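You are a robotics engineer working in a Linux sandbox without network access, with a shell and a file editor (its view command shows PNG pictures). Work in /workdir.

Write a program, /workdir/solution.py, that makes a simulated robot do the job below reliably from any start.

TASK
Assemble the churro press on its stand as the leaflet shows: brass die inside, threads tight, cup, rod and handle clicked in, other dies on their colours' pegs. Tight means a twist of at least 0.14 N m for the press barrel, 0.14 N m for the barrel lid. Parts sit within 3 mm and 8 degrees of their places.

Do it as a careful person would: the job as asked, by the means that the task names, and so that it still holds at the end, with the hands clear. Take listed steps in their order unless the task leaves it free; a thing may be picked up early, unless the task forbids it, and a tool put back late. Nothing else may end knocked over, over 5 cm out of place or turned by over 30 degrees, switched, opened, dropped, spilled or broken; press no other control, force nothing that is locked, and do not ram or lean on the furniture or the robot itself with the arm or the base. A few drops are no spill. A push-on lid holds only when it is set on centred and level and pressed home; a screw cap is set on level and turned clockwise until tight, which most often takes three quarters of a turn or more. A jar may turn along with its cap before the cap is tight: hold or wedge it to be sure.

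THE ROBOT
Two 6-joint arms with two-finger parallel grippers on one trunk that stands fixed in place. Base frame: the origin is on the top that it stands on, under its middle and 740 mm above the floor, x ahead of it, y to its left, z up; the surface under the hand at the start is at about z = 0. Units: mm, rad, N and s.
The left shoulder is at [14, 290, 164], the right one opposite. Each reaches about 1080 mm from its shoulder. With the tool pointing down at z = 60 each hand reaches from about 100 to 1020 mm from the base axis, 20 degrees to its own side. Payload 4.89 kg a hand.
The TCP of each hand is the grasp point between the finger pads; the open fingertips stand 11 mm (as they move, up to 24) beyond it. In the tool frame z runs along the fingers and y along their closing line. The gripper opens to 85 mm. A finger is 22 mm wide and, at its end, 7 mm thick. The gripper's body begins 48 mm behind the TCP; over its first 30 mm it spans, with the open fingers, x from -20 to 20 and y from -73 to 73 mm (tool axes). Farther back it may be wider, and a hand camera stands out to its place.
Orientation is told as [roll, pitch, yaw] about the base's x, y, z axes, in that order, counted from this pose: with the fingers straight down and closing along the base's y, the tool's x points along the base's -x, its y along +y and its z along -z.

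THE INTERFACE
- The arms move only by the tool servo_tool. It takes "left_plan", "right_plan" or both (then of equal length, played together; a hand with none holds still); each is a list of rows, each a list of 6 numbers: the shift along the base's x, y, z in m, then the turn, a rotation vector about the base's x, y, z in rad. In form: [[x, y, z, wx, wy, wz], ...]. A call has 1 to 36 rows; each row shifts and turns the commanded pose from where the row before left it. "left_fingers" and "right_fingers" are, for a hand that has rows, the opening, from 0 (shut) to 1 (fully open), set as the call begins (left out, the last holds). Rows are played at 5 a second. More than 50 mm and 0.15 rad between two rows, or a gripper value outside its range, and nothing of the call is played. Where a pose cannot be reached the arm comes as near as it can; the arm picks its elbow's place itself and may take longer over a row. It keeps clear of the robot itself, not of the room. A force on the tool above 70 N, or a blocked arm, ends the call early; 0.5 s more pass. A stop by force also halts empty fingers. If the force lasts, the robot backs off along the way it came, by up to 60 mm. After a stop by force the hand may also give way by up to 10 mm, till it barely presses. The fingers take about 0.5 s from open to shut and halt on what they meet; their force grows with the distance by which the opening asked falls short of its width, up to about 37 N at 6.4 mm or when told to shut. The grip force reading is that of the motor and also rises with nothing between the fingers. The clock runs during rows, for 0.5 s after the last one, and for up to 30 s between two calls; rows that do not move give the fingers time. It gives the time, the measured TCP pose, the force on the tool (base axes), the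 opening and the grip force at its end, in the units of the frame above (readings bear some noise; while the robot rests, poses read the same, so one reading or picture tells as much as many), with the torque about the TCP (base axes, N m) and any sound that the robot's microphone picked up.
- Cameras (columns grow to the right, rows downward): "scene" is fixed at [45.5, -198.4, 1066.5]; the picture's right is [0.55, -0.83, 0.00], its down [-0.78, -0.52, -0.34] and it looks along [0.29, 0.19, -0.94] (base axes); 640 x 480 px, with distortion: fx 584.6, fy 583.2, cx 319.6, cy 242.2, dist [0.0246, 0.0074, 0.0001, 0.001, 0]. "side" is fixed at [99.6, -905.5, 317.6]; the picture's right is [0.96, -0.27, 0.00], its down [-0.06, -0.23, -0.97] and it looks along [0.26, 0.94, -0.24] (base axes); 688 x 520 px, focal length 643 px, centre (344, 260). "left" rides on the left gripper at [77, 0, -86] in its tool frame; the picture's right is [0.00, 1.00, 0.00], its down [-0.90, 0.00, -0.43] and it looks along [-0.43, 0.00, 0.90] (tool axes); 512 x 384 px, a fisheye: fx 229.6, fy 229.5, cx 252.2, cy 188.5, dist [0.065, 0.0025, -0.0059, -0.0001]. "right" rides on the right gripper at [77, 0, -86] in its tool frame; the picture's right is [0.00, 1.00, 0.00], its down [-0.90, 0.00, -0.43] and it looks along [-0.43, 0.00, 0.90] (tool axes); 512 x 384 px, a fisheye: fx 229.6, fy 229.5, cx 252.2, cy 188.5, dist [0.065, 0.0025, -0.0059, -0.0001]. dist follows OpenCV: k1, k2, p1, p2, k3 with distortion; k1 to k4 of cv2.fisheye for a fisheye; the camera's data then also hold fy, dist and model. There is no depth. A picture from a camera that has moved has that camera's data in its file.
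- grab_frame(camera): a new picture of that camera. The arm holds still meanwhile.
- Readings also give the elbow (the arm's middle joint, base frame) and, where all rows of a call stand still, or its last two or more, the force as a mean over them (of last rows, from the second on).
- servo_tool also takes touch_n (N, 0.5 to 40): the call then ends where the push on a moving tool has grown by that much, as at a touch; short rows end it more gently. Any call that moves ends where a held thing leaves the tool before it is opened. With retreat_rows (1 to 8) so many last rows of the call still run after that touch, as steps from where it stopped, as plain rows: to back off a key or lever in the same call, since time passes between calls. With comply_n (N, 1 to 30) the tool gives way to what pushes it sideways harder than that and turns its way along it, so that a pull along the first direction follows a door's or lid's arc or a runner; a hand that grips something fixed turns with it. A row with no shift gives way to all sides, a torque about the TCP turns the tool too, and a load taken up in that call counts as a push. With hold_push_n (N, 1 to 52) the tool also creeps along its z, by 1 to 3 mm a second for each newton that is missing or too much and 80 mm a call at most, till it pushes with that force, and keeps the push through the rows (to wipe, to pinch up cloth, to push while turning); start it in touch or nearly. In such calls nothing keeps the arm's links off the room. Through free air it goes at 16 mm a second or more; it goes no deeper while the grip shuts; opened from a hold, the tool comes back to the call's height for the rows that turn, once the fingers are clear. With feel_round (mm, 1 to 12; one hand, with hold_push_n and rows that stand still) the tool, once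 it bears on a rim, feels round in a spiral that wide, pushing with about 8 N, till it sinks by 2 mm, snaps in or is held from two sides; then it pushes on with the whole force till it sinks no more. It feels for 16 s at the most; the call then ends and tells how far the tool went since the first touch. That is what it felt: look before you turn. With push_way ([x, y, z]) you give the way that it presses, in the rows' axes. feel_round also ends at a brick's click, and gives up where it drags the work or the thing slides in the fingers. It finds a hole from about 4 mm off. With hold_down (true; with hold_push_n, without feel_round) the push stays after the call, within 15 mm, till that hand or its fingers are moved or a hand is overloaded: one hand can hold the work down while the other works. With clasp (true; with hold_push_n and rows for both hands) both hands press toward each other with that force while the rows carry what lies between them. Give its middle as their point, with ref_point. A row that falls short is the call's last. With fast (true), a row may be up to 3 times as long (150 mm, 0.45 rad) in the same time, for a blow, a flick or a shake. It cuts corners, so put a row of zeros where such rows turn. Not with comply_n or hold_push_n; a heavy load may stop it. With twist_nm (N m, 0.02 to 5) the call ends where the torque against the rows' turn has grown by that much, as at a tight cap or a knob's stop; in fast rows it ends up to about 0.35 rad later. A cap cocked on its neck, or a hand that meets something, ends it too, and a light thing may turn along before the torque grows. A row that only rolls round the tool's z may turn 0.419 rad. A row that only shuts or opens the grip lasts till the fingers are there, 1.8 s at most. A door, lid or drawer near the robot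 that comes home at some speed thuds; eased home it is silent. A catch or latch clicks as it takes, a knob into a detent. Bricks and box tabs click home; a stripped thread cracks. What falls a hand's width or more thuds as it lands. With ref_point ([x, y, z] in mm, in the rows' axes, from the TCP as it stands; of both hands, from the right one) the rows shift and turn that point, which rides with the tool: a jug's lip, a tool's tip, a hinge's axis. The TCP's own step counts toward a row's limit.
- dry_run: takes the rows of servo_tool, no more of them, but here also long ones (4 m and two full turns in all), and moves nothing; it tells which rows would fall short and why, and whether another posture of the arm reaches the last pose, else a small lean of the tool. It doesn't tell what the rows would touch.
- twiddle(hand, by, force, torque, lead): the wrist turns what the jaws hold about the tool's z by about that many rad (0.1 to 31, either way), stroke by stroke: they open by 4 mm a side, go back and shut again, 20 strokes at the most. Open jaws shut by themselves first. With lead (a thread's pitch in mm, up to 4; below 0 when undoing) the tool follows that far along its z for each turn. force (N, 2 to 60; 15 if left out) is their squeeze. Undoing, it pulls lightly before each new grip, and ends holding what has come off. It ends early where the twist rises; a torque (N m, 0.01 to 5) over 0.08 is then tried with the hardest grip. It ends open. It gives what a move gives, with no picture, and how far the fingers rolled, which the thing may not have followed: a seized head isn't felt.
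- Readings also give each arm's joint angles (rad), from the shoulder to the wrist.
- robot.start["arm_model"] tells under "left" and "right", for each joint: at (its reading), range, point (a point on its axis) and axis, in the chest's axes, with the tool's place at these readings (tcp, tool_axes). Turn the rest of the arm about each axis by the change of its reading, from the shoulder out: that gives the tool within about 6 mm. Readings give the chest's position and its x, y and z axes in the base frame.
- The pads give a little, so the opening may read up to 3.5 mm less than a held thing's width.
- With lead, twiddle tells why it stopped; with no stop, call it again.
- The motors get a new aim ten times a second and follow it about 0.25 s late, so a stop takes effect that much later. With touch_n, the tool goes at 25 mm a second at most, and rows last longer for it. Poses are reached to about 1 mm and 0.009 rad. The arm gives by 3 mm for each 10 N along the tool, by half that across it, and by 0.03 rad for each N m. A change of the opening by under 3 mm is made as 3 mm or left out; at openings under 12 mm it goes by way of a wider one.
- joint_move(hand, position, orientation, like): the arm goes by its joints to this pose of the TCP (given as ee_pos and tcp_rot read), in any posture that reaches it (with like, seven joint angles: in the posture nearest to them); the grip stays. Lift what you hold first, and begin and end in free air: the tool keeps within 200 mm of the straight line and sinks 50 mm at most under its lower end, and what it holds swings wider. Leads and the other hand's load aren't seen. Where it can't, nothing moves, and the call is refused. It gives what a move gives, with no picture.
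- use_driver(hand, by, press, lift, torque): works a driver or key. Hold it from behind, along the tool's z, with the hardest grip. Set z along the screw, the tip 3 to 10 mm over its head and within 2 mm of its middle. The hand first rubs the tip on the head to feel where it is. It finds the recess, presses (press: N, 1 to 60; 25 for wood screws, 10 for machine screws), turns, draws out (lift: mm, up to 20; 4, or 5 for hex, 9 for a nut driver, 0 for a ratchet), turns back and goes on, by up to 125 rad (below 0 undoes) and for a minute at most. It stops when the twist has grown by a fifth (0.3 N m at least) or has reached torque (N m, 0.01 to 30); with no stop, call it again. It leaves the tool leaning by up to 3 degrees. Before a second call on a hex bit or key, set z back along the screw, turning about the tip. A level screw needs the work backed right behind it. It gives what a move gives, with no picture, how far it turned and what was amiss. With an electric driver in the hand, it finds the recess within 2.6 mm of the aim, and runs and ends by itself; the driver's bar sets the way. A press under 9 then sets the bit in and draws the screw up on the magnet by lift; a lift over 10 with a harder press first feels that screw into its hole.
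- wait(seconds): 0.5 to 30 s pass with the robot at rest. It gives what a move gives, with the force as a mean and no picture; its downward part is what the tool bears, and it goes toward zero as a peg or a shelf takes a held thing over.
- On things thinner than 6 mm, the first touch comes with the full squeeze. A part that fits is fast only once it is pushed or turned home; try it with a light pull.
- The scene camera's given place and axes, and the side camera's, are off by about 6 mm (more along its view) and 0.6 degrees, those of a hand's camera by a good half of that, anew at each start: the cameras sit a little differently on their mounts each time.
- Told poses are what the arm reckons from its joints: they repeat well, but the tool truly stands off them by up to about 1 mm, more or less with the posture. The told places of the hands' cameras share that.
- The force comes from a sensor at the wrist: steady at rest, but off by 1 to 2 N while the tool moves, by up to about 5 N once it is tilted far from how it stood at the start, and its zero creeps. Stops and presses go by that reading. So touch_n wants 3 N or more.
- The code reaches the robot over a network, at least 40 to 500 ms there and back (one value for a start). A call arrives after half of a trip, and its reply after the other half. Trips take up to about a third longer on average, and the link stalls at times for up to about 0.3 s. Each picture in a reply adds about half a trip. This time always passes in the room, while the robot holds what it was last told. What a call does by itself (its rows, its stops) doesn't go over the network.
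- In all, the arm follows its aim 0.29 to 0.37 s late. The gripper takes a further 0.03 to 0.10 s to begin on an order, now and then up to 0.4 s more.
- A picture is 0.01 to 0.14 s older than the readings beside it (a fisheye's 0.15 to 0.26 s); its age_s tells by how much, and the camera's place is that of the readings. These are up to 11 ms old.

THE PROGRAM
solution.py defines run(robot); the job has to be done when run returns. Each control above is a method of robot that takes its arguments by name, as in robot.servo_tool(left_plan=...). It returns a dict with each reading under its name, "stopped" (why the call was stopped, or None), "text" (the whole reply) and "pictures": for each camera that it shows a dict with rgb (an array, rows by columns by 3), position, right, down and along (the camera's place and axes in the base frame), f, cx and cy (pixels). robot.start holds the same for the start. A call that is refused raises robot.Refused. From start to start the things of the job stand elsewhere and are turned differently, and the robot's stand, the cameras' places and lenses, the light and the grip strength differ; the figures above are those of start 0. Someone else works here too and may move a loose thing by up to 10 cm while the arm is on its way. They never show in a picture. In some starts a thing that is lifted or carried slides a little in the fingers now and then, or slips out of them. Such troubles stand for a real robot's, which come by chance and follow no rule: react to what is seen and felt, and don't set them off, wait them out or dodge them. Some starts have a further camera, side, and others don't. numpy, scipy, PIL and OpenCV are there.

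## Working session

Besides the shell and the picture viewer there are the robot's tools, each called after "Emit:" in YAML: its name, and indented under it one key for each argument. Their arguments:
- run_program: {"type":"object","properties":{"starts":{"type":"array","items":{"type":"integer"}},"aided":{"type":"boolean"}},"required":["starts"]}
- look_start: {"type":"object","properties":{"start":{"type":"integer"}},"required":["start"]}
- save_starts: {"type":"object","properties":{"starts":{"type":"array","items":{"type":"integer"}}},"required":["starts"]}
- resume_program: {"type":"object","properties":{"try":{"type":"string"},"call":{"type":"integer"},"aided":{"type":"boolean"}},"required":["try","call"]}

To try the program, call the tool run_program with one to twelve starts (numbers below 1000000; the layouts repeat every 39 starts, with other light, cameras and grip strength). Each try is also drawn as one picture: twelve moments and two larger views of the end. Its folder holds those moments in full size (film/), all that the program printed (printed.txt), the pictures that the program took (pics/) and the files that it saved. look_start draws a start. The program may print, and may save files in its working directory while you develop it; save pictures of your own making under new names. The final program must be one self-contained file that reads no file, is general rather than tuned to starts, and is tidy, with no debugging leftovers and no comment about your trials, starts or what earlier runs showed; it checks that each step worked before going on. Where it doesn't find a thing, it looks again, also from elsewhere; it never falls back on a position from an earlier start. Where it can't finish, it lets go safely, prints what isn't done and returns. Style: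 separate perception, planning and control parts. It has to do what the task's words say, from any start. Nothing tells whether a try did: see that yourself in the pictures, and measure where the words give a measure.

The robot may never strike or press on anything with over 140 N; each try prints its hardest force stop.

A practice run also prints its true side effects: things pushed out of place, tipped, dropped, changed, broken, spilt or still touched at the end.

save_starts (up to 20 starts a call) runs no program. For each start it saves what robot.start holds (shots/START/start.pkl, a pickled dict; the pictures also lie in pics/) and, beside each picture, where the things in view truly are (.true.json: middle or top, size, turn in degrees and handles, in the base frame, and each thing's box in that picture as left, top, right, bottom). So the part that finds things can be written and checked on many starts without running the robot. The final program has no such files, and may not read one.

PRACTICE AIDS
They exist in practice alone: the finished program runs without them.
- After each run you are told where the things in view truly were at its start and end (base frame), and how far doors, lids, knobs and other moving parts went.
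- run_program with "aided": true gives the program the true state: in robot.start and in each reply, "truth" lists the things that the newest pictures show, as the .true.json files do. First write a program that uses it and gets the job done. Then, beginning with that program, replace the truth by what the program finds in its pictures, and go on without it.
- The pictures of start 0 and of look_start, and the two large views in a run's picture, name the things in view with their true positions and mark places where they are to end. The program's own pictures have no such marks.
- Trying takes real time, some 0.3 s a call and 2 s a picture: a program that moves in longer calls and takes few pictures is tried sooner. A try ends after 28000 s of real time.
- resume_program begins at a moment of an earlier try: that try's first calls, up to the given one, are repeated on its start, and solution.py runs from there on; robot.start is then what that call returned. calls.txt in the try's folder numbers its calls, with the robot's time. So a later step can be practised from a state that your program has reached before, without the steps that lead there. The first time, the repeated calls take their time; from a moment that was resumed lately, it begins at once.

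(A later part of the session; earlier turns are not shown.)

```bash
cd /workdir; cat src/f_control.py
```

```text
# ============================================================================
# Control
# ============================================================================

STILL = [0.0] * 6
AXIAL_STIFFNESS, LATERAL_STIFFNESS = 3.3, 6.7   # N/mm


class Trouble(Exception):
    """A step went wrong; looking again and trying anew may mend it."""


class Link:
    """The robot's newest readings, and the sounds heard so far."""

    def __init__(self, robot):
        self.robot, self.readings, self.sounds = robot, dict(robot.start), []

    def call(self, control, **arguments):
        try:
            reply = getattr(self.robot, control)(**arguments)
        except self.robot.Refused as refusal:
            raise Trouble(f"{control} was refused: {refusal}") from refusal
        self.readings.update(reply)
        if reply.get("heard"):
            self.sounds.append(str(reply["heard"]))
        return reply


def row_between(start, goal):
    return [*((goal[:3, 3] - start[:3, 3]) / 1000).tolist(), *turn_vector(goal[:3, :3] @ start[:3, :3].T).tolist()]


def rows_along(tools, pace, turn_pace=0.13):
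    """Rows of servo_tool through the poses, at pace mm or turn_pace rad a row."""
    rotations = Rotation.from_matrix(tools[:, :3, :3])
    effort = np.maximum(np.linalg.norm(np.diff(tools[:, :3, 3], axis=0), axis=1) / pace,
                        (rotations[1:] * rotations[:-1].inv()).magnitude() / turn_pace)
    clock = np.append(0, np.cumsum(effort + 1e-9))
    ticks = np.linspace(0, clock[-1], int(np.ceil(clock[-1])) + 1)
    marks = pose(np.column_stack([np.interp(ticks, clock, column) for column in tools[:, :3, 3].T]),
                 Slerp(clock, rotations)(ticks).as_matrix())
    return [row_between(a, b) for a, b in zip(marks, marks[1:])]


class Arm:
    """One arm with its gripper, wrist sensor and camera."""

    def __init__(self, link, side):
        self.link, self.side = link, side
        shoulder = link.readings["arm_model"][side]["point"][0]
        self.base = np.array(link.readings["chest position"]) + shoulder @ np.array(link.readings["chest axes"])
        self.home = pose((450, np.sign(self.base[1]) * 450, 320), tool_rotation(0, 0.3))
        self.aim, self.other = self.tool, None
        self.mount = np.eye(4)
        self.zero = np.zeros(6)
        self.held = self.grasp = None

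    def reading(self, name):
        return np.array(self.link.readings[f"{self.side}_{name}"], float)

    @property
    def tool(self):
        return pose(self.reading("ee_pos"), Rotation.from_euler("xyz", self.reading("tcp_rot")).as_matrix() @ TOOL_DOWN)

    @property
    def opening(self):
        return float(np.clip(self.reading("grip_width"), 0, FULL_OPENING))

    @property
    def force(self):
        return self.reading("contact_force") - self.zero[:3]

    @property
    def twist(self):
        return self.reading("wrist_torque")[2] - self.zero[5]

    @property
    def roll(self):
        return float(Posture(self.base, self.aim).roll)

    @property
    def load(self):
        """The pose of the held part."""
        return self.tool @ invert(self.grasp.tool)

    def holds(self, width):
        return width - 5 < self.opening < width + 3

    def body(self, tool):
        posture = Posture(self.base, tool)
        balls = zip(posture.spheres(self.opening), posture.shoulder_spheres())
        return Spheres(*(np.concatenate(column) for column in balls)), pose()

    def travel_cost(self, tools):
        return (0.05 * np.abs(Posture(self.base, tools).roll - self.roll)
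                + np.linalg.norm(tools[:, :3, 3] - self.aim[:3, 3], axis=1) / 2000)

    def play(self, rows, **options):
        """Plays the rows and tells why they were stopped, if they were."""
        for first in range(0, len(rows), 36):
            batch = rows[first:first + 36]
            stopped = self.link.call("servo_tool", **{f"{self.side}_plan": batch}, **options)["stopped"]
            if stopped or "hold_push_n" in options:
                self.aim = self.tool
            else:
                for row in batch:
                    self.aim = pose(self.aim[:3, 3] + 1000 * np.array(row[:3]), turn(row[3:]) @ self.aim[:3, :3])
            if stopped:
                return stopped
        return None

    def follow(self, tools, pace, rest=0):
        stopped = self.play(rows_along(np.concatenate([[self.aim], tools]), pace) + [STILL] * rest)
        if stopped:
            raise Trouble(f"the {self.side} arm was stopped: {stopped}")

    def move(self, goal, pace=20, rest=0):
        self.follow([goal], pace, rest)

    def settle(self, goal):
        """Goes to a nearby pose, and corrects what the arm falls short."""
        self.move(goal, 12, rest=1)
        for _ in range(2):
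            row = row_between(self.tool, goal)
            if norm(row[:3]) < 0.0004 and norm(row[3:]) < 0.008:
                break
            self.aim = self.tool
            self.move(goal, 12, rest=1)

    def can_follow(self, tools):
        marks = [self.aim, *(tools[k] for k in np.unique(np.linspace(0, len(tools) - 1, 14).astype(int)))]
        rows = [row_between(a, b) for a, b in zip(marks, marks[1:])]
        try:
            return "fall short" not in self.link.call("dry_run", **{f"{self.side}_plan": rows})["text"]
        except Trouble:
            return False

    def travel(self, goal, bodies, then=()):
        """Goes to goal by a free way, if there is one and the poses in then can be reached from it."""
        load = apply(invert(self.grasp.tool), self.held.skin) if self.held else np.zeros((0, 3))
        bodies = [*bodies, self.other.body(self.other.tool)]
        for legs in itertools.islice(routes(self.base, self.aim, goal, self.opening, load, bodies, floor=80), 3):
            if self.can_follow(np.concatenate([*legs, [goal, *then]])):
                for leg in legs:
                    sinking = leg[-1][2, 3] < leg[0][2, 3] - 1 and leg is legs[-1]
                    self.follow(leg, 25 if self.held or sinking else 38, rest=2 * (leg is legs[-1]))
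                return True
        return False

    def set_opening(self, opening):
        self.play([STILL] * 3, **{f"{self.side}_fingers": float(np.clip(opening / FULL_OPENING, 0, 1))})

    def tare(self):
        self.play([STILL] * 2)
        self.zero = np.append(self.reading("contact_force"), self.reading("wrist_torque"))

    def touch(self, goal, force=4.0, pace=2.5):
        """Creeps towards goal and tells whether something stopped the hand."""
        return bool(self.play(rows_along(np.stack([self.aim, goal]), pace) + [STILL], touch_n=force))

    def give_way(self, least=2.0, axes=(1, 1, 1)):
        """Yields along the given base axes till the hand is pushed by less than least."""
        for _ in range(4):
            force = self.force * axes
            if norm(force) < least:
                break
            along = self.aim[:3, 2] * (force @ self.aim[:3, 2])
            step = along / AXIAL_STIFFNESS + (force - along) / LATERAL_STIFFNESS
            self.play([[*(np.clip(step * axes, -15, 15) / 1000).tolist(), 0.0, 0.0, 0.0], STILL, STILL])
        self.aim = self.tool

    def feel_for_hole(self, radius, force=8.0):
        self.play([STILL] * 3, hold_push_n=force, feel_round=radius, push_way=[0, 0, -1])

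    def push_home(self, limit, travel):
        """Pushes down step by step and tells whether a click was heard."""
        sounds, start = len(self.link.sounds), self.tool[2, 3]
        for _ in range(24):
            stopped = self.play([[0.0, 0.0, -0.0014, 0.0, 0.0, 0.0], STILL, STILL])
            if self.clicked(sounds):
                return True
            if stopped or self.force[2] > limit or start - self.tool[2, 3] > travel:
                break
        return False

    def twist_about(self, point, angle, pace, twist):
        """Turns about the upright through point under a light push, and tells whether the twist stopped it."""
        steps = [pose(point) @ spin(a) @ pose(-point) @ self.aim for a in np.linspace(0, angle, int(abs(angle) / pace) + 2)]
        rows = [row_between(a, b) for a, b in zip(steps, steps[1:])]
        return bool(self.play(rows, hold_push_n=4, push_way=[0, 0, -1], twist_nm=twist))

    def tighten(self, twist):
        """Turns on in small steps till the twist is reached, and tells whether it was."""
        for _ in range(24):
            if self.twist > twist:
                return True
            if self.roll < 0.03 - Posture.ROLL_LIMIT:
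                break
            self.play([[0.0, 0.0, 0.0, 0.0, 0.0, -0.012], STILL, STILL])
        return False

    def clicked(self, since):
        return any("snap" in sound or "click" in sound for sound in self.link.sounds[since:])

    def photograph(self):
        picture = self.link.call("grab_frame", camera=self.side)["pictures"][self.side]
        return View(picture, self.mount, gripper_bodies(self.tool, self.opening))
```

```bash
cd /workdir; cat src/g_look.py src/h_job.py
```

```text
# ============================================================================
# Looking about
# ============================================================================

UNSEEN = [(Shape(box((-100, 800), (-700, 700), (0, 145))), pose()), (Shape(box((560, 800), (-400, 400), (0, 265))), pose())]
SURVEY_POSES = (((450, 450, 320), 0.3), ((440, 170, 300), 0.15), ((270, 130, 290), 0.45), ((330, 380, 290), 0.6))
CALIBRATION_POSES = ((-1.5, 0, 190, 25), (0, -0.35, 190, -10), (0, 0, 190, 25), (1.5, 0.35, 180, 50))


class Watcher:
    """Takes the hand cameras to where they see a thing, and keeps the scene up to date."""

    def __init__(self, arms, scene):
        self.arms, self.scene = arms, scene

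    def obstacles(self):
        return self.scene.obstacles() + (UNSEEN if self.scene.beyond is None else [])

    def park(self, arm):
        if norm(arm.aim[:3, 3] - arm.home[:3, 3]) > 5 and not arm.travel(arm.home, self.obstacles()):
            arm.move(shifted(arm.aim, Z * np.clip(400 - arm.aim[2, 3], 0, 80)))
            if not arm.travel(arm.home, self.obstacles()):
                raise Trouble(f"the {arm.side} arm finds no way back")

    def go(self, arm, tool, then=()):
        """Takes the arm to a pose, with the other one out of the way, and tells whether it could."""
        self.park(arm.other)
        return arm.travel(tool, self.obstacles(), then)

    def overview(self, shift=(0, 0, 0)):
        """Views of the whole table, by arm."""
        views = {arm: [] for arm in self.arms}
        for arm in self.arms:
            self.park(arm)
            arm.set_opening(FULL_OPENING)
            for position, pitch in SURVEY_POSES:
                position = np.add(position, shift) * (1, np.sign(arm.base[1]), 1)
                if self.go(arm, pose(position, tool_rotation(0, pitch))):
                    views[arm].append(arm.photograph())
        return views

    def survey(self):
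        """Finds the stand, calibrates the cameras on it, and then finds everything else."""
        scene = self.scene
        for arm in self.arms:
            arm.move(shifted(arm.aim, Z * max(340 - arm.aim[2, 3], 0)), 30)
        for shift in ((0, 0, 0), (-50, -60, 40), (60, 40, 60)):
            own = self.overview(shift)
            views = sum(own.values(), [])
            scene.stand = find_stand(views, scene)
            if scene.stand is not None:
                break
        else:
            raise Trouble("the stand is not to be seen")
        find_furnishings(views, scene)
        find_parts(views, scene, PARTS)
        for arm in self.arms[::-1]:
            self.calibrate(arm, own[arm])
        find_furnishings(views, scene)
        find_parts(views, scene, PARTS)

    def calibrate(self, arm, views):
        centre = self.scene.stand[:3, 3]
        for yaw, pitch, height, offset in CALIBRATION_POSES:
            yaw += bearing(centre - arm.base) / 2
            for share in (1, 0.6):
                tool = pose(centre + offset * heading(share * yaw) + height * Z, tool_rotation(share * yaw, pitch))
                if stands_free(self.scene, arm, tool) and self.go(arm, tool):
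                    views = [*views, arm.photograph()]
                    break
        arm.mount, fit = calibrate(views, self.scene.stand)
        self.scene.stand = shifted(fit.pose, -Z * fit.pose[2, 3])

    def close_views(self, thing, shape, frame, low=False, earlier=()):
        """Two views of a thing from different sides, if possible by the nearer arm."""
        views = []
        for arm in sorted(self.arms, key=lambda arm: norm(arm.base - frame[:3, 3])):
            for _ in range(2 - len(views)):
                for tool in plan_views(self.scene, arm, thing, shape, frame, [*earlier, *views], low)[:5]:
                    self.park(arm.other)
                    if arm.opening < FULL_OPENING - 3:
                        arm.set_opening(FULL_OPENING)
                    if self.go(arm, tool):
                        views.append(arm.photograph())
                        break
        return views

    def missed(self, views, middle):
        """The loose parts near middle that the views show to be gone from their places."""
        gone = []
        for part, frame in self.scene.loose.items():
            obstacles = nearby(self.scene.solids(without=part), frame[:3, 3])
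            showing = [view for view in views if view.sees(apply(frame, part.core), obstacles).mean() > 0.8]
            if showing and norm(frame[:3, 3] - middle) < 160:
                if edge_agreement(showing, part.shape, frame, obstacles, grid(3, 1)).max() < 0.2:
                    gone.append(part)
        return gone

    def locate(self, part):
        """Brings the pose of a loose part up to date: by close views, and by a search where it has gone."""
        scene, views = self.scene, []
        for search in range(6):
            if part not in scene.loose:
                if search > 1:
                    scene.tumbled.add(part)
                self.search(shift=(-25 * (search % 3), -30 * (search % 2), 10 * search))
                continue
            known = dict(scene.loose)
            middle = apply(known[part], part.shape.middle)
            views = self.close_views(part, part.shape, known[part])
            if not views:
                raise Trouble("no camera can get a view of it")
            find_parts(views, scene, {part, *self.missed(views, middle)}, centre=middle, half=(170, 170))
            scene.loose = {**{other: frame for other, frame in known.items() if other is not part}, **scene.loose}
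            if part in scene.loose and norm(apply(scene.loose[part], part.shape.middle) - middle) < 25:
                break
        else:
            raise Trouble("it is not to be seen")
        if part is CUP and scene.loose[part][2, 2] > 0.7:
            low = self.close_views(part, part.shape, scene.loose[part], low=True)
            scene.loose[part] = find_foot(low, scene.loose[part], nearby(scene.solids(without=part), middle))

    def search(self, shift):
        """Looks over the whole table for the stand and the parts that are not mounted."""
        scene = self.scene
        views = sum(self.overview(shift).values(), [])
        stand = find_stand(views, scene)
        if stand is not None:
            scene.stand = stand
        find_parts(views, scene, [part for part in PARTS if part not in scene.mounted])

    def confirm(self, arm, part):
        """Corrects the place of a loose part by this arm's own camera, and tells whether it is still there."""
        view, frame = arm.photograph(), self.scene.loose[part]
        obstacles = nearby(self.scene.solids(without=part), frame[:3, 3])
        frame = level_fit([view], part.shape, frame, (5, 3, 2, 1.5), obstacles, spread=(2, 2, 1e-4)).pose
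        if rating([view], part, frame, obstacles) < 0.22 or norm(frame[:3, 3] - self.scene.loose[part][:3, 3]) > 4:
            return False
        self.scene.loose[part] = frame
        return True

    def check_hold(self, arm, view):
        """Corrects the grasp by what the camera shows of the held part."""
        frame = find_held(view, arm.held, arm.tool, arm.grasp.tool)
        change = invert(arm.load) @ frame
        if np.linalg.norm(apply(change, arm.held.skin) - arm.held.skin, axis=1).max() > 2.5:
            arm.grasp = Grasp(invert(frame) @ arm.tool, arm.grasp.width)

    def check_press(self, arm, view):
        """Corrects the stand's pose by this arm's own camera."""
        scene = self.scene
        hiding = [(arm.held.shape, arm.load)] if arm.held else []
        fit = level_fit([view], scene.press(), scene.stand, (6, 4, 2.5, 1.5, 1.5), hiding, spread=(3, 3, 0.02))
        if fit.support > 0.3:
            scene.stand = fit.pose
            return
        stand = find_stand([view], scene, centre=scene.stand[:3, 3], half=(240, 240))
        if stand is None:
            raise Trouble("the stand is not where it was")
        scene.stand = stand

    def is_seated(self, view, part):
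        frame = self.scene.stand @ pose(self.scene.mounted[part])
        obstacles = self.scene.solids(without=part)
        return colour_agreement([view], apply(frame, part.core), part.colour, obstacles) > 0.3


# ============================================================================
# The job
# ============================================================================

ATTEMPTS = 8
THREAD_PITCH, TIGHT = 3.0, 0.32   # mm, N m


class Assembler:
    """Takes each part in turn to its seat, and mends what goes wrong on the way."""

    def __init__(self, robot):
        self.link, self.scene = Link(robot), Scene()
        self.arms = [Arm(self.link, "left"), Arm(self.link, "right")]
        self.arms[0].other, self.arms[1].other = self.arms[::-1]
        self.watcher = Watcher(self.arms, self.scene)
        self.done = set()

    def holder(self):
        return next((arm for arm in self.arms if arm.held), None)

    def mount(self, part):
        """Gets a part onto its seat and fastens it; tells whether that worked."""
        for _ in range(ATTEMPTS):
            try:
                if part not in self.scene.mounted:
                    self.set_on(self.holder() or self.fetch(part))
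                if part not in self.done:
                    self.fasten(part)
                return True
            except Trouble as trouble:
                print(f"{part.name}: {trouble}")
                self.note_losses()
        return False

    def note_losses(self):
        for arm in self.arms:
            if arm.held and not arm.holds(arm.grasp.width):
                fallen = arm.load
                self.scene.loose[arm.held] = shifted(fallen, Z * (20 - apply(fallen, arm.held.shape.middle)[2]))
                self.scene.tumbled.add(arm.held)
                arm.held = None

    def fetch(self, part):
        """Picks a part up in a grasp that suits its seat, if need be after resting it elsewhere."""
        for _ in range(4):
            self.watcher.locate(part)
            goal, picks = plan_fetch(self.scene, self.arms, part)
            arm = self.pick(part, picks)
            if goal.is_seat:
                return arm
            self.put_down(arm, goal)
        raise Trouble("it cannot be turned the right way up")

    def pick(self, part, picks):
        scene = self.scene
        for arm, grasp in picks[:8]:
            self.watcher.park(arm.other)
            arm.set_opening(grasp.approach_opening)
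            target = scene.loose[part] @ grasp.tool
            if self.watcher.go(arm, backed(target, APPROACH), then=[target]):
                break
        else:
            raise Trouble("there is no way to grip it")
        if not self.watcher.confirm(arm, part):
            raise Trouble("it has moved")
        target = scene.loose[part] @ grasp.tool
        self.grip(arm, target, grasp.width, grasp.approach_opening)
        arm.held, arm.grasp = part, Grasp(invert(scene.loose.pop(part)) @ arm.tool, grasp.width)
        arm.move(shifted(arm.aim, Z * 30), pace=6)
        return arm

    def grip(self, arm, target, width, opening):
        """Feels the way in to target and closes the fingers there."""
        arm.settle(backed(target, 35))
        arm.tare()
        if not arm.touch(target, force=5, pace=3.5):
            arm.settle(target)
        else:
            arm.give_way()
        if norm(arm.tool[:3, 3] - target[:3, 3]) < 3:
            arm.set_opening(0)
            if arm.holds(width):
                return
            arm.set_opening(opening)
        arm.move(backed(target, APPROACH))
        raise Trouble("the fingers did not close on it")

    def hover(self, arm, goal_of):
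        """Brings the held part right over its goal, going by what the camera shows there."""
        for _ in range(4):
            goal = goal_of()
            for frame in plan_places(self.scene, arm, arm.grasp, goal)[:6]:
                tool = frame @ arm.grasp.tool
                if self.watcher.go(arm, shifted(tool, Z * goal.rise), then=[tool]):
                    break
            else:
                return None
            view = arm.photograph()
            self.watcher.check_hold(arm, view)
            if goal.is_seat:
                self.watcher.check_press(arm, view)
            frame = goal_of().frame @ invert(goal.frame) @ frame
            change = row_between(tool, frame @ arm.grasp.tool)
            if norm(change[:3]) < 0.004 and norm(change[3:]) < 0.04:
                arm.settle(shifted(frame @ arm.grasp.tool, Z * (goal.rise - HOVER / 2)))
                return frame
        raise Trouble("it does not stay in place over its goal")

    def let_go(self, arm, width):
        arm.give_way(least=2.5)
        arm.held = None
        arm.set_opening(width + 9)
        arm.move(backed(arm.aim, 12), pace=5)
        arm.move(backed(arm.aim, APPROACH - 12), rest=2)

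    def put_down(self, arm, goal=None):
        """Rests the held part on a free place."""
        part = arm.held
        for goal in itertools.chain([goal] if goal else [], resting_goals(self.scene, part, arm.aim[:3, 3], spots=5)):
            frame = self.hover(arm, lambda: goal)
            if frame is not None:
                arm.tare()
                arm.touch(shifted(frame @ arm.grasp.tool, -Z * 5))
                self.scene.loose[part] = arm.load
                if frame[2, 2] < 0.5 and part is not BARREL:
                    self.scene.tumbled.add(part)
                self.let_go(arm, arm.grasp.width)
                return
        raise Trouble("there is no place to put it down")

    def set_on(self, arm):
        """Lowers the held part onto its seat, pushes it home if it snaps in, and lets go."""
        part, scene = arm.held, self.scene
        frame = self.hover(arm, lambda: seat_goal(scene, part))
        if frame is None:
            self.put_down(arm)
            raise Trouble("it has to be gripped in another way")
        above, sounds = arm.aim, len(self.link.sounds)
        if not self.lower(arm, frame):
            arm.move(shifted(arm.aim, Z * (above[2, 3] - arm.aim[2, 3])), pace=6)
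            raise Trouble("it does not go onto its seat")
        if part.joint == "snap" and not arm.clicked(sounds):
            arm.push_home(limit=40, travel=5)
        scene.mounted[part] = np.append(part.seat[:2], part.rest if part.joint == "thread" else part.seat[2])
        if part.joint in ("loose", "slide") or part.joint == "snap" and arm.clicked(sounds):
            self.done.add(part)
        self.let_go(arm, arm.grasp.width)
        self.watcher.is_seated(arm.photograph(), part)

    def lower(self, arm, frame):
        """Lowers the held part till it rests at frame, feeling for the way where it catches."""
        part = arm.held
        searches = [lambda: arm.feel_for_hole(4)] * 3
        if part is CUP:
            twists = [lambda a=angle: arm.twist_about(arm.load[:3, 3], a, 0.02, 0.15) for angle in (-0.15, 0.3, 0.6, -1.5)]
            searches = [*twists[:2], searches[0], *twists[2:], searches[0]]
        arm.tare()
        depth = 0 if part.joint == "slide" else 4
        touched = arm.touch(shifted(frame @ arm.grasp.tool, -Z * depth))
        for search in [*searches, None]:
            if not arm.holds(arm.grasp.width):
                raise Trouble("it slipped out of the fingers")
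            if arm.load[2, 3] < frame[2, 3] + 2.3:
                break
            if search is None:
                return False
            search()
        if part.joint == "slide":
            arm.move(shifted(arm.aim, Z * (frame[2, 3] - arm.load[2, 3])), pace=5)
        elif not touched:
            arm.touch(shifted(arm.aim, -Z * 4))
        return True

    def fasten(self, part):
        if part.joint == "thread":
            self.screw(part)
        else:
            self.press(part)
        self.done.add(part)

    def press(self, part):
        """Clicks a part in with the fingertips."""
        opening, top = (16, 24) if part is CUP else (0, part.shape.height)
        point = apply(self.scene.stand, part.seat + Z * top)
        for arm, tool in plan_pressing(self.scene, self.arms, point, opening)[:6]:
            self.watcher.park(arm.other)
            arm.set_opening(opening)
            if self.watcher.go(arm, backed(tool, 35), then=[tool]):
                break
        else:
            raise Trouble("there is no way to press it in")
        self.watcher.check_press(arm, arm.photograph())
        tool = shifted(tool, apply(self.scene.stand, part.seat + Z * top) - point)
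        arm.settle(backed(tool, 12))
        arm.tare()
        sounds = len(self.link.sounds)
        arm.touch(backed(tool, -5))
        clicked = arm.clicked(sounds) or arm.push_home(limit=52, travel=6)
        arm.move(backed(tool, APPROACH), pace=10)
        if not clicked:
            raise Trouble("it does not click in")

    def screw(self, part):
        """Turns a part that has been set on, stroke by stroke, till it is tight."""
        scene, width = self.scene, part.bands[0][0]
        for stroke, arm, tool in plan_screwing(scene, self.arms, part):
            self.watcher.park(arm.other)
            arm.set_opening(width + 14)
            if self.watcher.go(arm, backed(tool, APPROACH), then=[tool]):
                break
        else:
            raise Trouble("there is no way to turn it")
        stand = scene.stand
        self.watcher.check_press(arm, arm.photograph())
        tool = shifted(tool, scene.stand[:3, 3] - stand[:3, 3])
        self.grip(arm, tool, width, width + 14)
        turned, tight = 0.0, False
        while not tight and turned < 22:
            arm.give_way(least=2, axes=(1, 1, 0))
            roll = arm.roll
            stopped = arm.twist_about(arm.aim[:3, 3], -stroke, 0.14, 0.2)
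            tight = stopped and arm.tighten(TIGHT)
            turned += roll - arm.roll
            arm.give_way(least=2)
            if not tight:
                arm.set_opening(width + 10)
                sunk = min(THREAD_PITCH * turned / (2 * np.pi), part.rest - part.seat[2])
                start = pose(np.append(arm.aim[:2, 3], tool[2, 3] - sunk), tool[:3, :3])
                arm.follow(line(arm.base, arm.aim, start)[1:], pace=10, rest=2)
                arm.tare()
                arm.set_opening(0)
        self.let_go(arm, width)
        if not tight:
            scene.loose[part] = scene.stand @ pose(scene.mounted.pop(part))
            raise Trouble("its thread does not take")
        scene.mounted[part] = part.seat

    def finish(self):
        """Leaves the hands empty and clear of the work."""
        for arm in self.arms:
            try:
                if arm.held:
                    self.put_down(arm)
                self.watcher.park(arm)
            except Trouble as trouble:
                print(trouble)


def run(robot):
    job = Assembler(robot)
    try:
        job.watcher.survey()
        for part in PARTS[:-len(SPARE_DIES)]:
            if not job.mount(part):
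                break
        for part in SPARE_DIES:
            if job.holder():
                job.put_down(job.holder())
            job.mount(part)
    except Trouble as trouble:
        print(trouble)
    job.finish()
    missing = [part.name for part in PARTS if part not in job.done]
    print("Not done: " + ", ".join(missing) if missing else "The churro press is assembled.")
```

```bash
cd /workdir; cat src/c_camera.py src/d_detect.py
```

```text
# ============================================================================
# Perception
# ============================================================================

# Ranges of log(red / green), log(blue / green) and log brightness, where grey is
# (0, 0) and the wooden table top is WOOD.
WOOD = np.array([0.28, -0.35, 0.0])
COLOURS = {
    "wood": ((0.18, 0.45), (-0.5, -0.22), (-0.9, 0.4)),
    "board": ((-0.17, -0.06), (0.04, 0.16), (-0.8, 0.25)),
    "white": ((-0.06, 0.08), (-0.12, 0.05), (0.3, 2.0)),
    "steel": ((-0.04, 0.10), (-0.12, 0.04), (-0.5, 0.6)),
    "black": ((-0.15, 0.15), (-0.2, 0.2), (-4.0, -0.65)),
    "brown": ((0.22, 0.6), (-0.5, -0.12), (-1.8, -0.3)),
    "glossy brown": ((0.27, 0.5), (-0.25, -0.1), (-0.5, 0.15)),
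    "brass": ((0.1, 0.5), (-2.0, -0.62), (-1.4, 0.5)),
    "blue": ((-1.6, -0.28), (0.3, 1.6), (-1.5, 0.5)),
    "green": ((-2.0, -0.35), (-1.0, -0.1), (-1.5, 0.5)),
    "red": ((0.58, 2.5), (-0.45, 0.15), (-1.5, 0.5)),
}


def likeness(tones, colour):
    """From 1 for tones within the colour's ranges down to 0 for those well outside."""
    shades = [np.transpose(ranges) for name, ranges in COLOURS.items() if name.endswith(colour)]
    outside = [np.maximum(np.maximum(low - tones, tones - high), 0) / (0.05, 0.05, 0.12) for low, high in shades]
    return np.exp(-np.square(outside).sum(axis=-1).min(axis=0))


class View:
    """One picture with its lens and the camera's pose in the base frame."""

    def __init__(self, picture, correction=None, hand=()):
        axes = np.column_stack([picture[k] for k in ("right", "down", "along")])
        self.told = pose(picture["position"], Rotation.from_matrix(axes).as_matrix())
        self.pose = self.told if correction is None else self.told @ correction
        self.hand = list(hand)
        self.focal = np.array([picture["f"], picture.get("fy", picture["f"])])
        self.centre = np.array([picture["cx"], picture["cy"]])
        self.dist = np.array(picture.get("dist", np.zeros(5)), float)
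        self.fisheye = picture.get("model") == "fisheye"
        self.rgb = np.asarray(picture["rgb"], np.float32)
        self.size = np.array(self.rgb.shape[1::-1])

    @property
    def eye(self):
        return self.pose[:3, 3]

    @cached_property
    def tones(self):
        """The picture in the terms of COLOURS, freed of the camera's cast and exposure."""
        red, green, blue = np.log(cv2.GaussianBlur(self.rgb, (0, 0), 0.7) + 4).transpose(2, 0, 1)
        tones = np.dstack([red - green, blue - green, (red + green + blue) / 3])
        wooden = (np.abs(tones[..., :2] - (0.33, -0.5)) < (0.21, 0.3)).all(axis=-1) & (green > 4)
        table = np.median(tones[wooden], axis=0) if wooden.mean() > 0.005 else (0.3, -0.37, 4.85)
        return (tones - table + WOOD).astype(np.float32)

    @cached_property
    def steps(self):
        """The colour gradient's structure tensor at each pixel: xx - yy, 2 xy and xx + yy."""
        smooth = cv2.GaussianBlur(self.rgb, (0, 0), 0.6)
        dx, dy = (cv2.Sobel(smooth, cv2.CV_32F, *order, scale=1 / 8) for order in ((1, 0), (0, 1)))
        tensor = np.dstack([(dx * dx - dy * dy).sum(axis=2), (2 * dx * dy).sum(axis=2), (dx * dx + dy * dy).sum(axis=2)])
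        return cv2.GaussianBlur(tensor / (tensor[..., 2:] + 60), (0, 0), 0.7)

    def project(self, points, camera=None):
        camera = self.pose if camera is None else camera
        local = (np.asarray(points, float) - camera[:3, 3]) @ camera[:3, :3]
        radius = np.hypot(local[..., 0], local[..., 1]) + 1e-9
        angle = np.arctan2(radius, local[..., 2])
        k = self.dist
        if self.fisheye:
            r = np.minimum(angle, 1.6)
            bent = r * np.polyval([k[3], k[2], k[1], k[0], 1], r * r)
        else:
            r = np.tan(np.minimum(angle, 1.2))
            bent = r * np.polyval([k[4], k[1], k[0], 1], r * r)
        return self.centre + self.focal * local[..., :2] * (bent / radius)[..., None]

    def in_picture(self, pixels, border=4):
        inside = np.all((pixels > border) & (pixels < self.size - 1 - border), axis=-1)
        if self.fisheye:
            inside &= np.linalg.norm(pixels - self.centre, axis=-1) < 0.49 * self.size[0] - border
        return inside

    def sees(self, points, obstacles=(), margin=1.5):
        seen = self.in_picture(self.project(points))
        for shape, frame in itertools.chain(self.hand, obstacles):
            back = invert(frame)
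            seen[seen] = ~shape.blocks(apply(back, points[seen]), apply(back, self.eye), margin)
        return seen

    def sample(self, pixels, image=None):
        image = self.rgb if image is None else image
        flat = np.asarray(pixels, np.float32).reshape(-1, 2)
        padded = np.resize(flat, (len(flat) // 1024 + 1, 1024, 2))
        values = cv2.remap(image, padded, None, cv2.INTER_LINEAR, borderMode=cv2.BORDER_REPLICATE)
        return values.reshape(-1, *image.shape[2:])[:len(flat)].reshape(pixels.shape[:-1] + image.shape[2:])


def visible_edges(view, shape, frame, obstacles=(), spacing=3.0):
    """The model's edge points that this view shows, with pixels and pixel normals."""
    eye = apply(invert(frame), view.eye)
    points, tangents = shape.edges(eye, spacing * norm(eye) / view.focal[0])
    seen = view.sees(apply(frame, points), obstacles)
    points, tangents = points[seen], tangents[seen]
    pixels = view.project(apply(frame, points))
    along = unit(view.project(apply(frame, points + 0.2 * tangents)) - pixels)
    return points, pixels, along[:, ::-1] * [1, -1]


def find_edges(view, pixels, normals, reach):
    """For each pixel the nearest strong colour step along its normal: offset and strength."""
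    offsets = np.arange(-reach - 2, reach + 2.01, 0.5)
    line = pixels[:, None] + offsets[:, None] * normals[:, None]
    along = normals[:, None, ::-1] * [1, -1]
    profile = sum(view.sample(line + step * along) for step in (-1.0, 0.0, 1.0)) / 3
    slope = 2 * np.linalg.norm(ndimage.gaussian_filter1d(profile, 1.2, axis=1, order=1, mode="nearest"), axis=2)
    peak = np.zeros(slope.shape, bool)
    peak[:, 3:-3] = (slope[:, 3:-3] >= slope[:, 2:-4]) & (slope[:, 3:-3] > slope[:, 4:-2])
    merit = peak * np.sqrt(slope) * np.exp(-0.5 * (offsets / (0.8 * reach)) ** 2)
    best = np.clip(merit.argmax(axis=1), 1, len(offsets) - 2)
    rows = np.arange(len(best))
    before, top, after = (slope[rows, best + step] for step in (-1, 0, 1))
    fine = np.clip(0.5 * (before - after) / np.minimum(before - 2 * top + after, -1e-6), -1, 1)
    return offsets[best] + 0.5 * fine, top * peak[rows, best]


class Fit:
    """Moves a shape, and if asked the camera, till its edges meet those in the views.

    place(x) gives the shape's pose and mount(x) the camera's correction for the
    unknowns x, which start at zero and have the standard deviations spread.
    """

    def __init__(self, views, shape, place, spread, reaches, obstacles=(), mount=None):
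        self.views, self.shape, self.place, self.mount = views, shape, place, mount
        spread = np.array(spread, float)
        self.x = np.zeros(len(spread))
        self.support, self.count, self.sigma = 0.0, 0, spread
        for reach in reaches:
            matches = self.match(reach, obstacles)
            if sum(len(m[1]) for m in matches) < 12:
                break
            self.solve(matches, spread, max(0.35, 0.3 * reach))
        self.pose = place(self.x)

    def camera(self, view, x):
        return view.told @ self.mount(x) if self.mount else view.pose

    def match(self, reach, obstacles):
        matches = []
        for view in self.views:
            view.pose = self.camera(view, self.x)
            points, pixels, normals = visible_edges(view, self.shape, self.place(self.x), obstacles)
            if len(points):
                offset, strength = find_edges(view, pixels, normals, reach)
                weight = np.clip((strength - 3) / 15, 0, 1)
                matches.append((view, points, pixels + offset[:, None] * normals, normals, weight))
        return matches

    def misses(self, matches, x):
        frame = self.place(x)
        return np.concatenate([((view.project(apply(frame, points), self.camera(view, x)) - goal) * normals).sum(axis=1)
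                               for view, points, goal, normals, _ in matches])

    def solve(self, matches, spread, scale):
        trust = np.concatenate([m[4] for m in matches])
        miss = self.misses(matches, self.x)
        slopes = np.column_stack([(self.misses(matches, self.x + 1e-3 * step) - miss) / 1e-3
                                  for step in np.diag(spread)])
        change = np.zeros(len(spread))
        for _ in range(8):
            weight = trust / (1 + ((miss + slopes @ change) / scale) ** 2) ** 1.5
            normal = slopes.T @ (weight[:, None] * slopes) + np.eye(len(spread))
            change = -np.linalg.solve(normal, slopes.T @ (weight * miss) + self.x / spread)
        self.x = self.x + change * spread
        self.sigma = np.sqrt(np.diag(np.linalg.inv(normal))) * spread
        self.count = len(miss)
        self.support = float(np.mean((np.abs(miss + slopes @ change) < 0.8) * np.minimum(2 * trust, 1)))


class Scene:
    """Where the things are, as last seen."""

    def __init__(self):
        self.stand, self.boards, self.fixtures, self.clutter = None, [], [(MAST, pose())], []
        self.loose, self.mounted, self.beyond = {}, {}, None
        self.tumbled, self.ratings, self.hints = set(), {}, {}

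    def press(self):
        """The stand with what is mounted on it, as one shape in the stand's frame."""
        return Shape(*STAND.prisms, *(p.moved(foot) for part, foot in self.mounted.items() for p in part.shape.prisms))

    def solids(self, without=None):
        """The known bodies that stand up from the table and the boards."""
        bodies = [(part.shape, frame) for part, frame in self.loose.items() if part is not without]
        if self.stand is not None and without is not STAND:
            bodies.append((STAND, self.stand))
            bodies += [(part.shape, self.stand @ pose(foot)) for part, foot in self.mounted.items() if part is not without]
        return bodies + self.fixtures

    def obstacles(self, without=None):
        return self.solids(without) + self.clutter + [(BOARD, frame) for frame in self.boards]

    def plates(self):
        """The flat things that a part may lie on."""
        return [(BOARD.prisms[0], frame) for frame in self.boards] + [(STAND.prisms[0], self.stand)]

    def ground(self, points):
        """The height of the table, board or slab under each point."""
        under = np.asarray(points) * (1, 1, 0) + 4 * Z
        return np.max([(plate.distance(apply(invert(frame), under)) < 0) * plate.top for plate, frame in self.plates()], axis=0)


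class Chart:
    """A patch of the table at one height, as the views show it from above."""

    CELL = 4.0

    def __init__(self, views, height, centre=(350, 0), half=(430, 700), obstacles=()):
        self.origin = np.subtract(centre[:2], half)
        cells = np.moveaxis(np.indices((2 * np.array(half) / self.CELL).astype(int)), 0, -1)
        self.points = np.dstack([self.origin + self.CELL * cells, np.full(cells.shape[:2], height)])
        self.weights, self.tones = [], []
        for view in views:
            pixels = view.project(self.points)
            seen = view.sees(self.points.reshape(-1, 3), obstacles, margin=3).reshape(cells.shape[:2])
            self.weights.append(seen * unit(view.eye - self.points)[..., 2] ** 4)
            self.tones.append(view.sample(pixels, view.tones))

    def mean(self, layers):
        return (np.multiply(self.weights, layers).sum(axis=0) / (np.sum(self.weights, axis=0) + 0.02)).astype(np.float32)

    def colour(self, *names):
        return self.mean([np.max([likeness(tones, name) for name in names], axis=0) for tones in self.tones])

    def covered(self, bodies):
        """The cells at which one of the bodies stands."""
        return gaps(self.points[:, :, None] * (1, 1, 0) + [2 * Z, 14 * Z], 0.0, bodies)[..., 1:].min(axis=-1) < 3

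    def rectangles(self, evidence, size, yaws, count, rim=12.0):
        """The places (score, x, y, yaw) where a rectangle holds more evidence than its rim, best first."""
        reach = int((norm(size) / 2 + rim) / self.CELL) + 1
        offsets = self.CELL * np.moveaxis(np.mgrid[-reach:reach + 1, -reach:reach + 1], 0, -1)
        scores = []
        for yaw in yaws:
            beyond = (np.abs(offsets @ turn(Z * yaw)[:2, :2]) - np.array(size) / 2).max(axis=-1)
            inside = np.clip(0.5 - beyond / self.CELL, 0, 1)
            around = np.clip(0.5 - (beyond - rim) / self.CELL, 0, 1) - inside
            kernel = inside / inside.sum() - around / around.sum()
            scores.append(cv2.filter2D(evidence, -1, kernel, borderType=cv2.BORDER_CONSTANT))
        best, which = np.max(scores, axis=0), np.argmax(scores, axis=0)
        peaks = np.argwhere((best == ndimage.maximum_filter(best, int(min(size) / self.CELL) | 5)) & (best > 0.02))
        found = [(best[i, j], *self.points[i, j, :2], yaws[which[i, j]]) for i, j in peaks]
        return sorted(found, reverse=True)[:count]


class Area:
    """Cells of a chart, as a body of one height."""

    def __init__(self, chart, cells, height):
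        self.origin, self.height = chart.origin, height
        self.field = ndimage.distance_transform_edt(~cells) * Chart.CELL if cells.any() else np.full(cells.shape, 1e3)
        self.low, self.high = chart.points[0, 0] * (1, 1, 0), np.append(chart.points[-1, -1, :2], height)

    def distance(self, points):
        cells = np.moveaxis((points[..., :2] - self.origin) / Chart.CELL, -1, 0)
        side = ndimage.map_coordinates(self.field, cells, order=1, mode="nearest")
        return np.hypot(side, np.maximum(points[..., 2] - self.height, 0))


def edge_agreement(views, shape, frame, obstacles=(), offsets=np.zeros((1, 3))):
    """For each offset of the shape, the share of its edges that the views bear out."""
    total, count = np.zeros(len(offsets)), 10
    for view in views:
        points, _, normals = visible_edges(view, shape, frame, obstacles, spacing=4.0)
        if len(points):
            steps = view.sample(view.project(apply(frame, points) + offsets[:, None]), view.steps)
            across = steps[..., 0] * (normals[:, 0] ** 2 - normals[:, 1] ** 2) + steps[..., 1] * 2 * normals.prod(axis=1)
            total += np.maximum(across, -0.2).sum(axis=1)
            count += len(points)
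    return total / count


def colour_agreement(views, points, colour, obstacles=()):
    shares = [likeness(view.sample(view.project(points), view.tones), colour)[view.sees(points, obstacles)] for view in views]
    return np.concatenate(shares).sum() / (sum(map(len, shares)) + 1)


def stray_edges(views, part, frame, obstacles=()):
    """The share of a part's plain faces on which the views show edges."""
    strengths = [np.zeros(5)]
    for view in views:
        core, edges = apply(frame, part.core), visible_edges(view, part.shape, frame, spacing=1.5)[1]
        pixels = view.project(core[view.sees(core, obstacles)])
        if len(pixels) and len(edges):
            strengths.append(view.sample(pixels, view.steps)[cdist(pixels, edges).min(axis=1) > 2.5, 2])
    return np.concatenate(strengths).mean()


def grid(reach, step):
    """Level offsets within a square."""
    line = np.arange(-reach, reach + 0.01, step)
    return np.array([(x, y, 0) for x in line for y in line])


def nearest_views(views, point, count):
    showing = [view for view in views if view.sees(np.array([point]))[0]]
    return sorted(showing, key=lambda view: norm(view.eye - point))[:count]


def nearby(bodies, point, reach=220):
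    return [(shape, frame) for shape, frame in bodies if shape.distance(apply(invert(frame), point)) < reach]


def level_fit(views, shape, frame, reaches, obstacles=(), spread=(4, 4, 0.05)):
    return Fit(views, shape, lambda x: shifted(frame, (x[0], x[1], 0)) @ spin(x[2]), spread, reaches, obstacles)


def find_stand(views, scene, **patch):
    """The stand's pose, by its white slab and its coloured pegs, or None."""
    chart, press, best = Chart(views, SLAB_TOP, **patch), scene.press(), (0.25, None)
    for _, x, y, yaw in chart.rectangles(chart.colour("white"), (205, 135), np.arange(0, np.pi, 0.06), 3):
        near = nearest_views(views, (x, y, SLAB_TOP), 4)
        fit = level_fit(near, press, pose((x, y, 0), turn(Z * yaw)), (8, 5, 3, 2))
        for frame in (fit.pose, fit.pose @ spin(np.pi)) if near else ():
            pegs = [colour_agreement(near, apply(frame, grid(3, 3) + (*centre, 30)), name) for name, centre in PEGS.items()]
            best = max(best, (fit.support * (0.5 + np.mean(pegs)), frame), key=lambda pair: pair[0])
    return best[1]


def calibrate(views, stand):
    """The correction of one hand camera's mount, from its views of the stand."""
    def mount(x):
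        return pose(x[4:7], turn(x[7:10]))

    fit = Fit(views, STAND, lambda x: shifted(stand @ spin(x[3]), x[:3]), [5, 5, 2, 0.05, 4, 4, 4, 0.01, 0.01, 0.01],
              (10, 7, 5, 3, 2, 1.5, 1.5), mount=mount)
    return mount(fit.x), fit


def find_leaflet(views, chart):
    """The bodies of the leaflet, which stands behind the work with its lower edge towards the robot."""
    best = (0.1, None)
    offsets = np.array([(x, y, 0) for x in range(-12, 13, 3) for y in range(-90, 91, 3)], float)
    paper = chart.colour("white", "steel") * (chart.points[..., 0] > 400) * (np.abs(chart.points[..., 1]) < 400)
    for _, x, y, yaw in chart.rectangles(paper, (32, 420), np.arange(-0.3, 0.31, 0.02), 6):
        frame = pose((x, y, 0), turn(Z * yaw)) @ pose(-16 * X)
        agreement = edge_agreement(views, LEAFLET_FACE, frame @ LEAFLET_SLOPE, offsets=offsets)
        best = max(best, (agreement.max(), shifted(frame, offsets[agreement.argmax()])), key=lambda pair: pair[0])
    return [] if best[1] is None else [(LEAFLET, best[1]), (LEAFLET_FACE, best[1] @ LEAFLET_SLOPE)]


def find_table(chart):
    """The cells of the chart that lie on the table top."""
    wooden = ndimage.binary_opening(chart.colour("wood") > 0.5, np.ones((5, 5)))
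    labels = ndimage.label(wooden)[0]
    cells = np.argwhere(labels == np.bincount(labels[wooden], minlength=1).argmax())
    corners = cv2.boxPoints(cv2.minAreaRect(cells[:, ::-1].astype(np.float32)))
    return cv2.fillConvexPoly(np.zeros(wooden.shape, np.uint8), np.rint(corners).astype(np.int32), 1) > 0


def find_boards(views, chart):
    boards = []
    for score, x, y, yaw in chart.rectangles(chart.colour("board") - chart.colour("wood"), (235, 290), np.arange(0, np.pi, 0.04), 2):
        fit = level_fit(nearest_views(views, (x, y, 0), 4), BOARD, pose((x, y, 0), turn(Z * yaw)), (8, 5, 3, 2))
        if score > 0.5 and fit.support > 0.3:
            boards.append(fit.pose)
    return boards


def find_clutter(chart, scene, table):
    """What is big, and neither table, board, stand nor leaflet."""
    unknown = (chart.colour("wood", "board") < 0.4) & (chart.points[..., 0] > 250)
    for shape, frame in [(BOARD, frame) for frame in scene.boards] + scene.solids():
        unknown &= shape.distance(apply(invert(frame), chart.points)) > 8
    filled = ndimage.binary_fill_holes(ndimage.binary_closing(ndimage.binary_opening(unknown & table), iterations=2))
    return Area(chart, ndimage.binary_dilation(ndimage.binary_opening(filled, np.ones((21, 21))), iterations=3), 115)


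def find_furnishings(views, scene):
    """Enters the table, the leaflet, the boards and the clutter in the scene."""
    chart = Chart(views, 0)
    table = find_table(chart)
    scene.beyond = Area(chart, ~table, 20)
    scene.fixtures = [(MAST, pose()), *find_leaflet(views, chart)]
    scene.boards = find_boards(views, chart)
    scene.clutter = [(find_clutter(chart, scene, table), pose())]


def resting_ways(part, tumbled):
    """The rotations in which a part is laid out, and those in which it may land if it has tumbled."""
    upright, inverted = np.eye(3), turn(X * np.pi)
    lying = [turn(X * np.pi / 2)] if part.oblong else [turn(Y * np.pi / 2), turn(-Y * np.pi / 2)]
    if part is ROD:
        return lying if tumbled else []
    if not tumbled:
        return [upright, *lying] if part is BARREL else [upright]
    return [upright, lying[0]] if part.reversible else [upright, *lying, inverted]


def laid_down(scene, part, middle, rotation):
    """Poses in which a part may rest there: flat, or tipped over the edge of a plate."""
    def dropped(turned):
        frame = pose(middle, turned) @ pose(-part.shape.middle)
        skin = apply(frame, part.skin)
        return shifted(frame, -Z * (skin[:, 2] - scene.ground(skin)).min()), np.ptp(scene.ground(skin)) > 0

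    flat, on_edge = dropped(rotation)
    if not on_edge:
        return [flat]
    around = unit(np.array([heading(angle) for angle in np.arange(0, 6.28, 0.2)]))
    uphill = unit(sum(scene.ground(middle + radius * around) @ around for radius in (8, 16, 24, 40)))
    tipped = [dropped(turn(np.cross(uphill, Z) * angle) @ rotation)[0] for angle in np.arange(0.05, 0.7, 0.05)]
    lowest = min(tipped, key=lambda frame: apply(frame, part.shape.middle)[2])
    return [flat, lowest, shifted(flat, -Z * apply(flat, part.skin)[:, 2].min())]


def rating(views, part, frame, obstacles):
    """How well the views bear out a part's edges and colour at this pose, from 0 to 1."""
    colour = colour_agreement(views, apply(frame, part.core), part.colour, obstacles)
    plain = 1 - stray_edges(views, part, frame, obstacles)
    return edge_agreement(views, part.shape, frame, obstacles)[0] * min(1.0, 0.2 + 1.3 * colour) * min(1.0, 0.3 + plain)


def free_fit(views, part, frame, obstacles, reaches=(4, 3, 2, 1.5)):
    centred = frame @ pose(part.shape.middle)
    spread = (3, 3, 3, 0.1, 0.1, 0.1 if part.oblong else 1e-4)
    return Fit(views, part.shape, lambda x: centred @ pose(x[:3], turn(x[3:])) @ pose(-part.shape.middle),
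               spread, reaches, obstacles).pose


def refine(views, scene, part, frame, obstacles):
    """Fits a part freely, and once more as lying flat if it nearly does."""
    frame = free_fit(views, part, frame, obstacles)
    up = Z * np.sign(frame[2, 2])
    middle = apply(frame, part.shape.middle)
    level = pose(middle, swing(frame[:3, 2], up) @ frame[:3, :3]) @ pose(-part.shape.middle)
    sag = apply(level, part.skin)[:, 2].min() - scene.ground(middle)
    if angle_between(frame[:3, 2], up) < (0.03 if part is ROD else 0.09) and abs(sag) < 3.5:
        return level_fit(views, part.shape, shifted(level, -Z * sag), (2, 1.5), obstacles,
                         (2, 2, 0.03 if part.oblong else 1e-4)).pose
    return frame


def guesses(chart, scene, part):
    """Rough poses of a part, where the chart shows a patch of its colour and size."""
    tumbled = part in scene.tumbled
    taken = [body for body in scene.solids(without=part) if not (tumbled and body[0] is STAND)]
    evidence = chart.colour(part.colour) * (1 - chart.colour("board"))
    evidence[chart.covered([*taken, *scene.clutter, (scene.beyond, pose())])] = 0
    for way in resting_ways(part, tumbled):
        size = np.maximum(np.ptp(part.skin @ way.T, axis=0)[:2], 16)
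        yaws = [0.0] if abs(way[2, 2]) > 0.5 and not part.oblong else np.arange(0, np.pi, np.pi / 24)
        for _, x, y, yaw in chart.rectangles(evidence, size, yaws, 5):
            yield from laid_down(scene, part, np.array([x, y, 20.0]), turn(Z * yaw) @ way)
    if part in scene.hints:
        yield scene.hints[part]
    if part is ROD:
        yield from (board @ half @ pose(HOLDER_PLACE) for board in scene.boards for half in turns(2))


def sightings(views, chart, scene, part):
    """Fitted poses of a loose part, as (rating, pose)."""
    rough, offsets = [], grid(8, 2)
    for frame in guesses(chart, scene, part):
        middle = apply(frame, part.shape.middle)
        near, obstacles = nearest_views(views, middle, 3), nearby(scene.solids(without=part), middle)
        if near:
            frame = shifted(frame, offsets[np.argmax(edge_agreement(near, part.shape, frame, obstacles, offsets))])
            rough.append((rating(near, part, frame, obstacles), frame, near, obstacles))
    rough.sort(key=lambda guess: -guess[0])
    found = []
    for first, frame, near, obstacles in rough[:6]:
        if first > 0.5 * rough[0][0]:
            frame = refine(near, scene, part, frame, obstacles)
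            found.append((rating(near, part, frame, obstacles), frame))
    return found


def find_parts(views, scene, parts, **patch):
    """Enters in the scene those of the parts that the views show, the clearest first."""
    chart = Chart(views, 16, obstacles=scene.fixtures, **patch)
    scene.hints = {part: scene.loose.pop(part) for part in parts if part in scene.loose}
    for least in (0.45, 0.22):
        found = [(*sighting, part) for part in parts if part not in scene.loose
                 for sighting in sightings(views, chart, scene, part)]
        for score, frame, part in sorted(found, key=lambda sighting: -sighting[0]):
            if score > least and part not in scene.loose and gaps(apply(frame, part.core), 0.0, scene.solids())[1:].min() > -1.5:
                scene.loose[part] = frame
                scene.ratings[part] = score


def find_foot(views, frame, obstacles):
    """The cup's pose with the turn of its square foot, which only low views show."""
    foot, hiding = Shape(CUP.shape.prisms[0]), [(Shape(*CUP.shape.prisms[1:]), frame), *obstacles]
    angles = np.radians(np.arange(0, 90, 1.5))
    agreement = [edge_agreement(views, foot, frame @ spin(angle), hiding)[0] for angle in angles]
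    return frame @ spin(angles[np.argmax(ndimage.gaussian_filter1d(agreement, 1, mode="wrap"))])


def find_held(view, part, tool, grasp):
    """The pose of a part between the fingers, where it can only have slid along the pads."""
    def slid(frame):
        inner = invert(tool) @ frame
        return Fit([view], part.shape, lambda x: tool @ pose(x[:3], turn(Y * x[3])) @ inner, (2, 1, 2, 0.04), (3, 2, 1.5)).pose

    expected = tool @ invert(grasp)
    offsets = grid(15, 1.5)[:, [0, 2, 1]] @ tool[:3, :3].T
    rough = []
    for tilt in np.arange(-0.6, 0.61, 0.1):
        frame = tool @ pose(rotation=turn(Y * tilt)) @ invert(grasp)
        agreement = edge_agreement([view], part.shape, frame, offsets=offsets)
        agreement -= 0.004 * np.linalg.norm(offsets, axis=1) + 0.15 * abs(tilt)
        rough.append((agreement.max(), shifted(frame, offsets[agreement.argmax()])))
    near, far = slid(expected), slid(max(rough, key=lambda guess: guess[0])[1])
    return far if rating([view], part, far, ()) > rating([view], part, near, ()) + 0.06 else near
```

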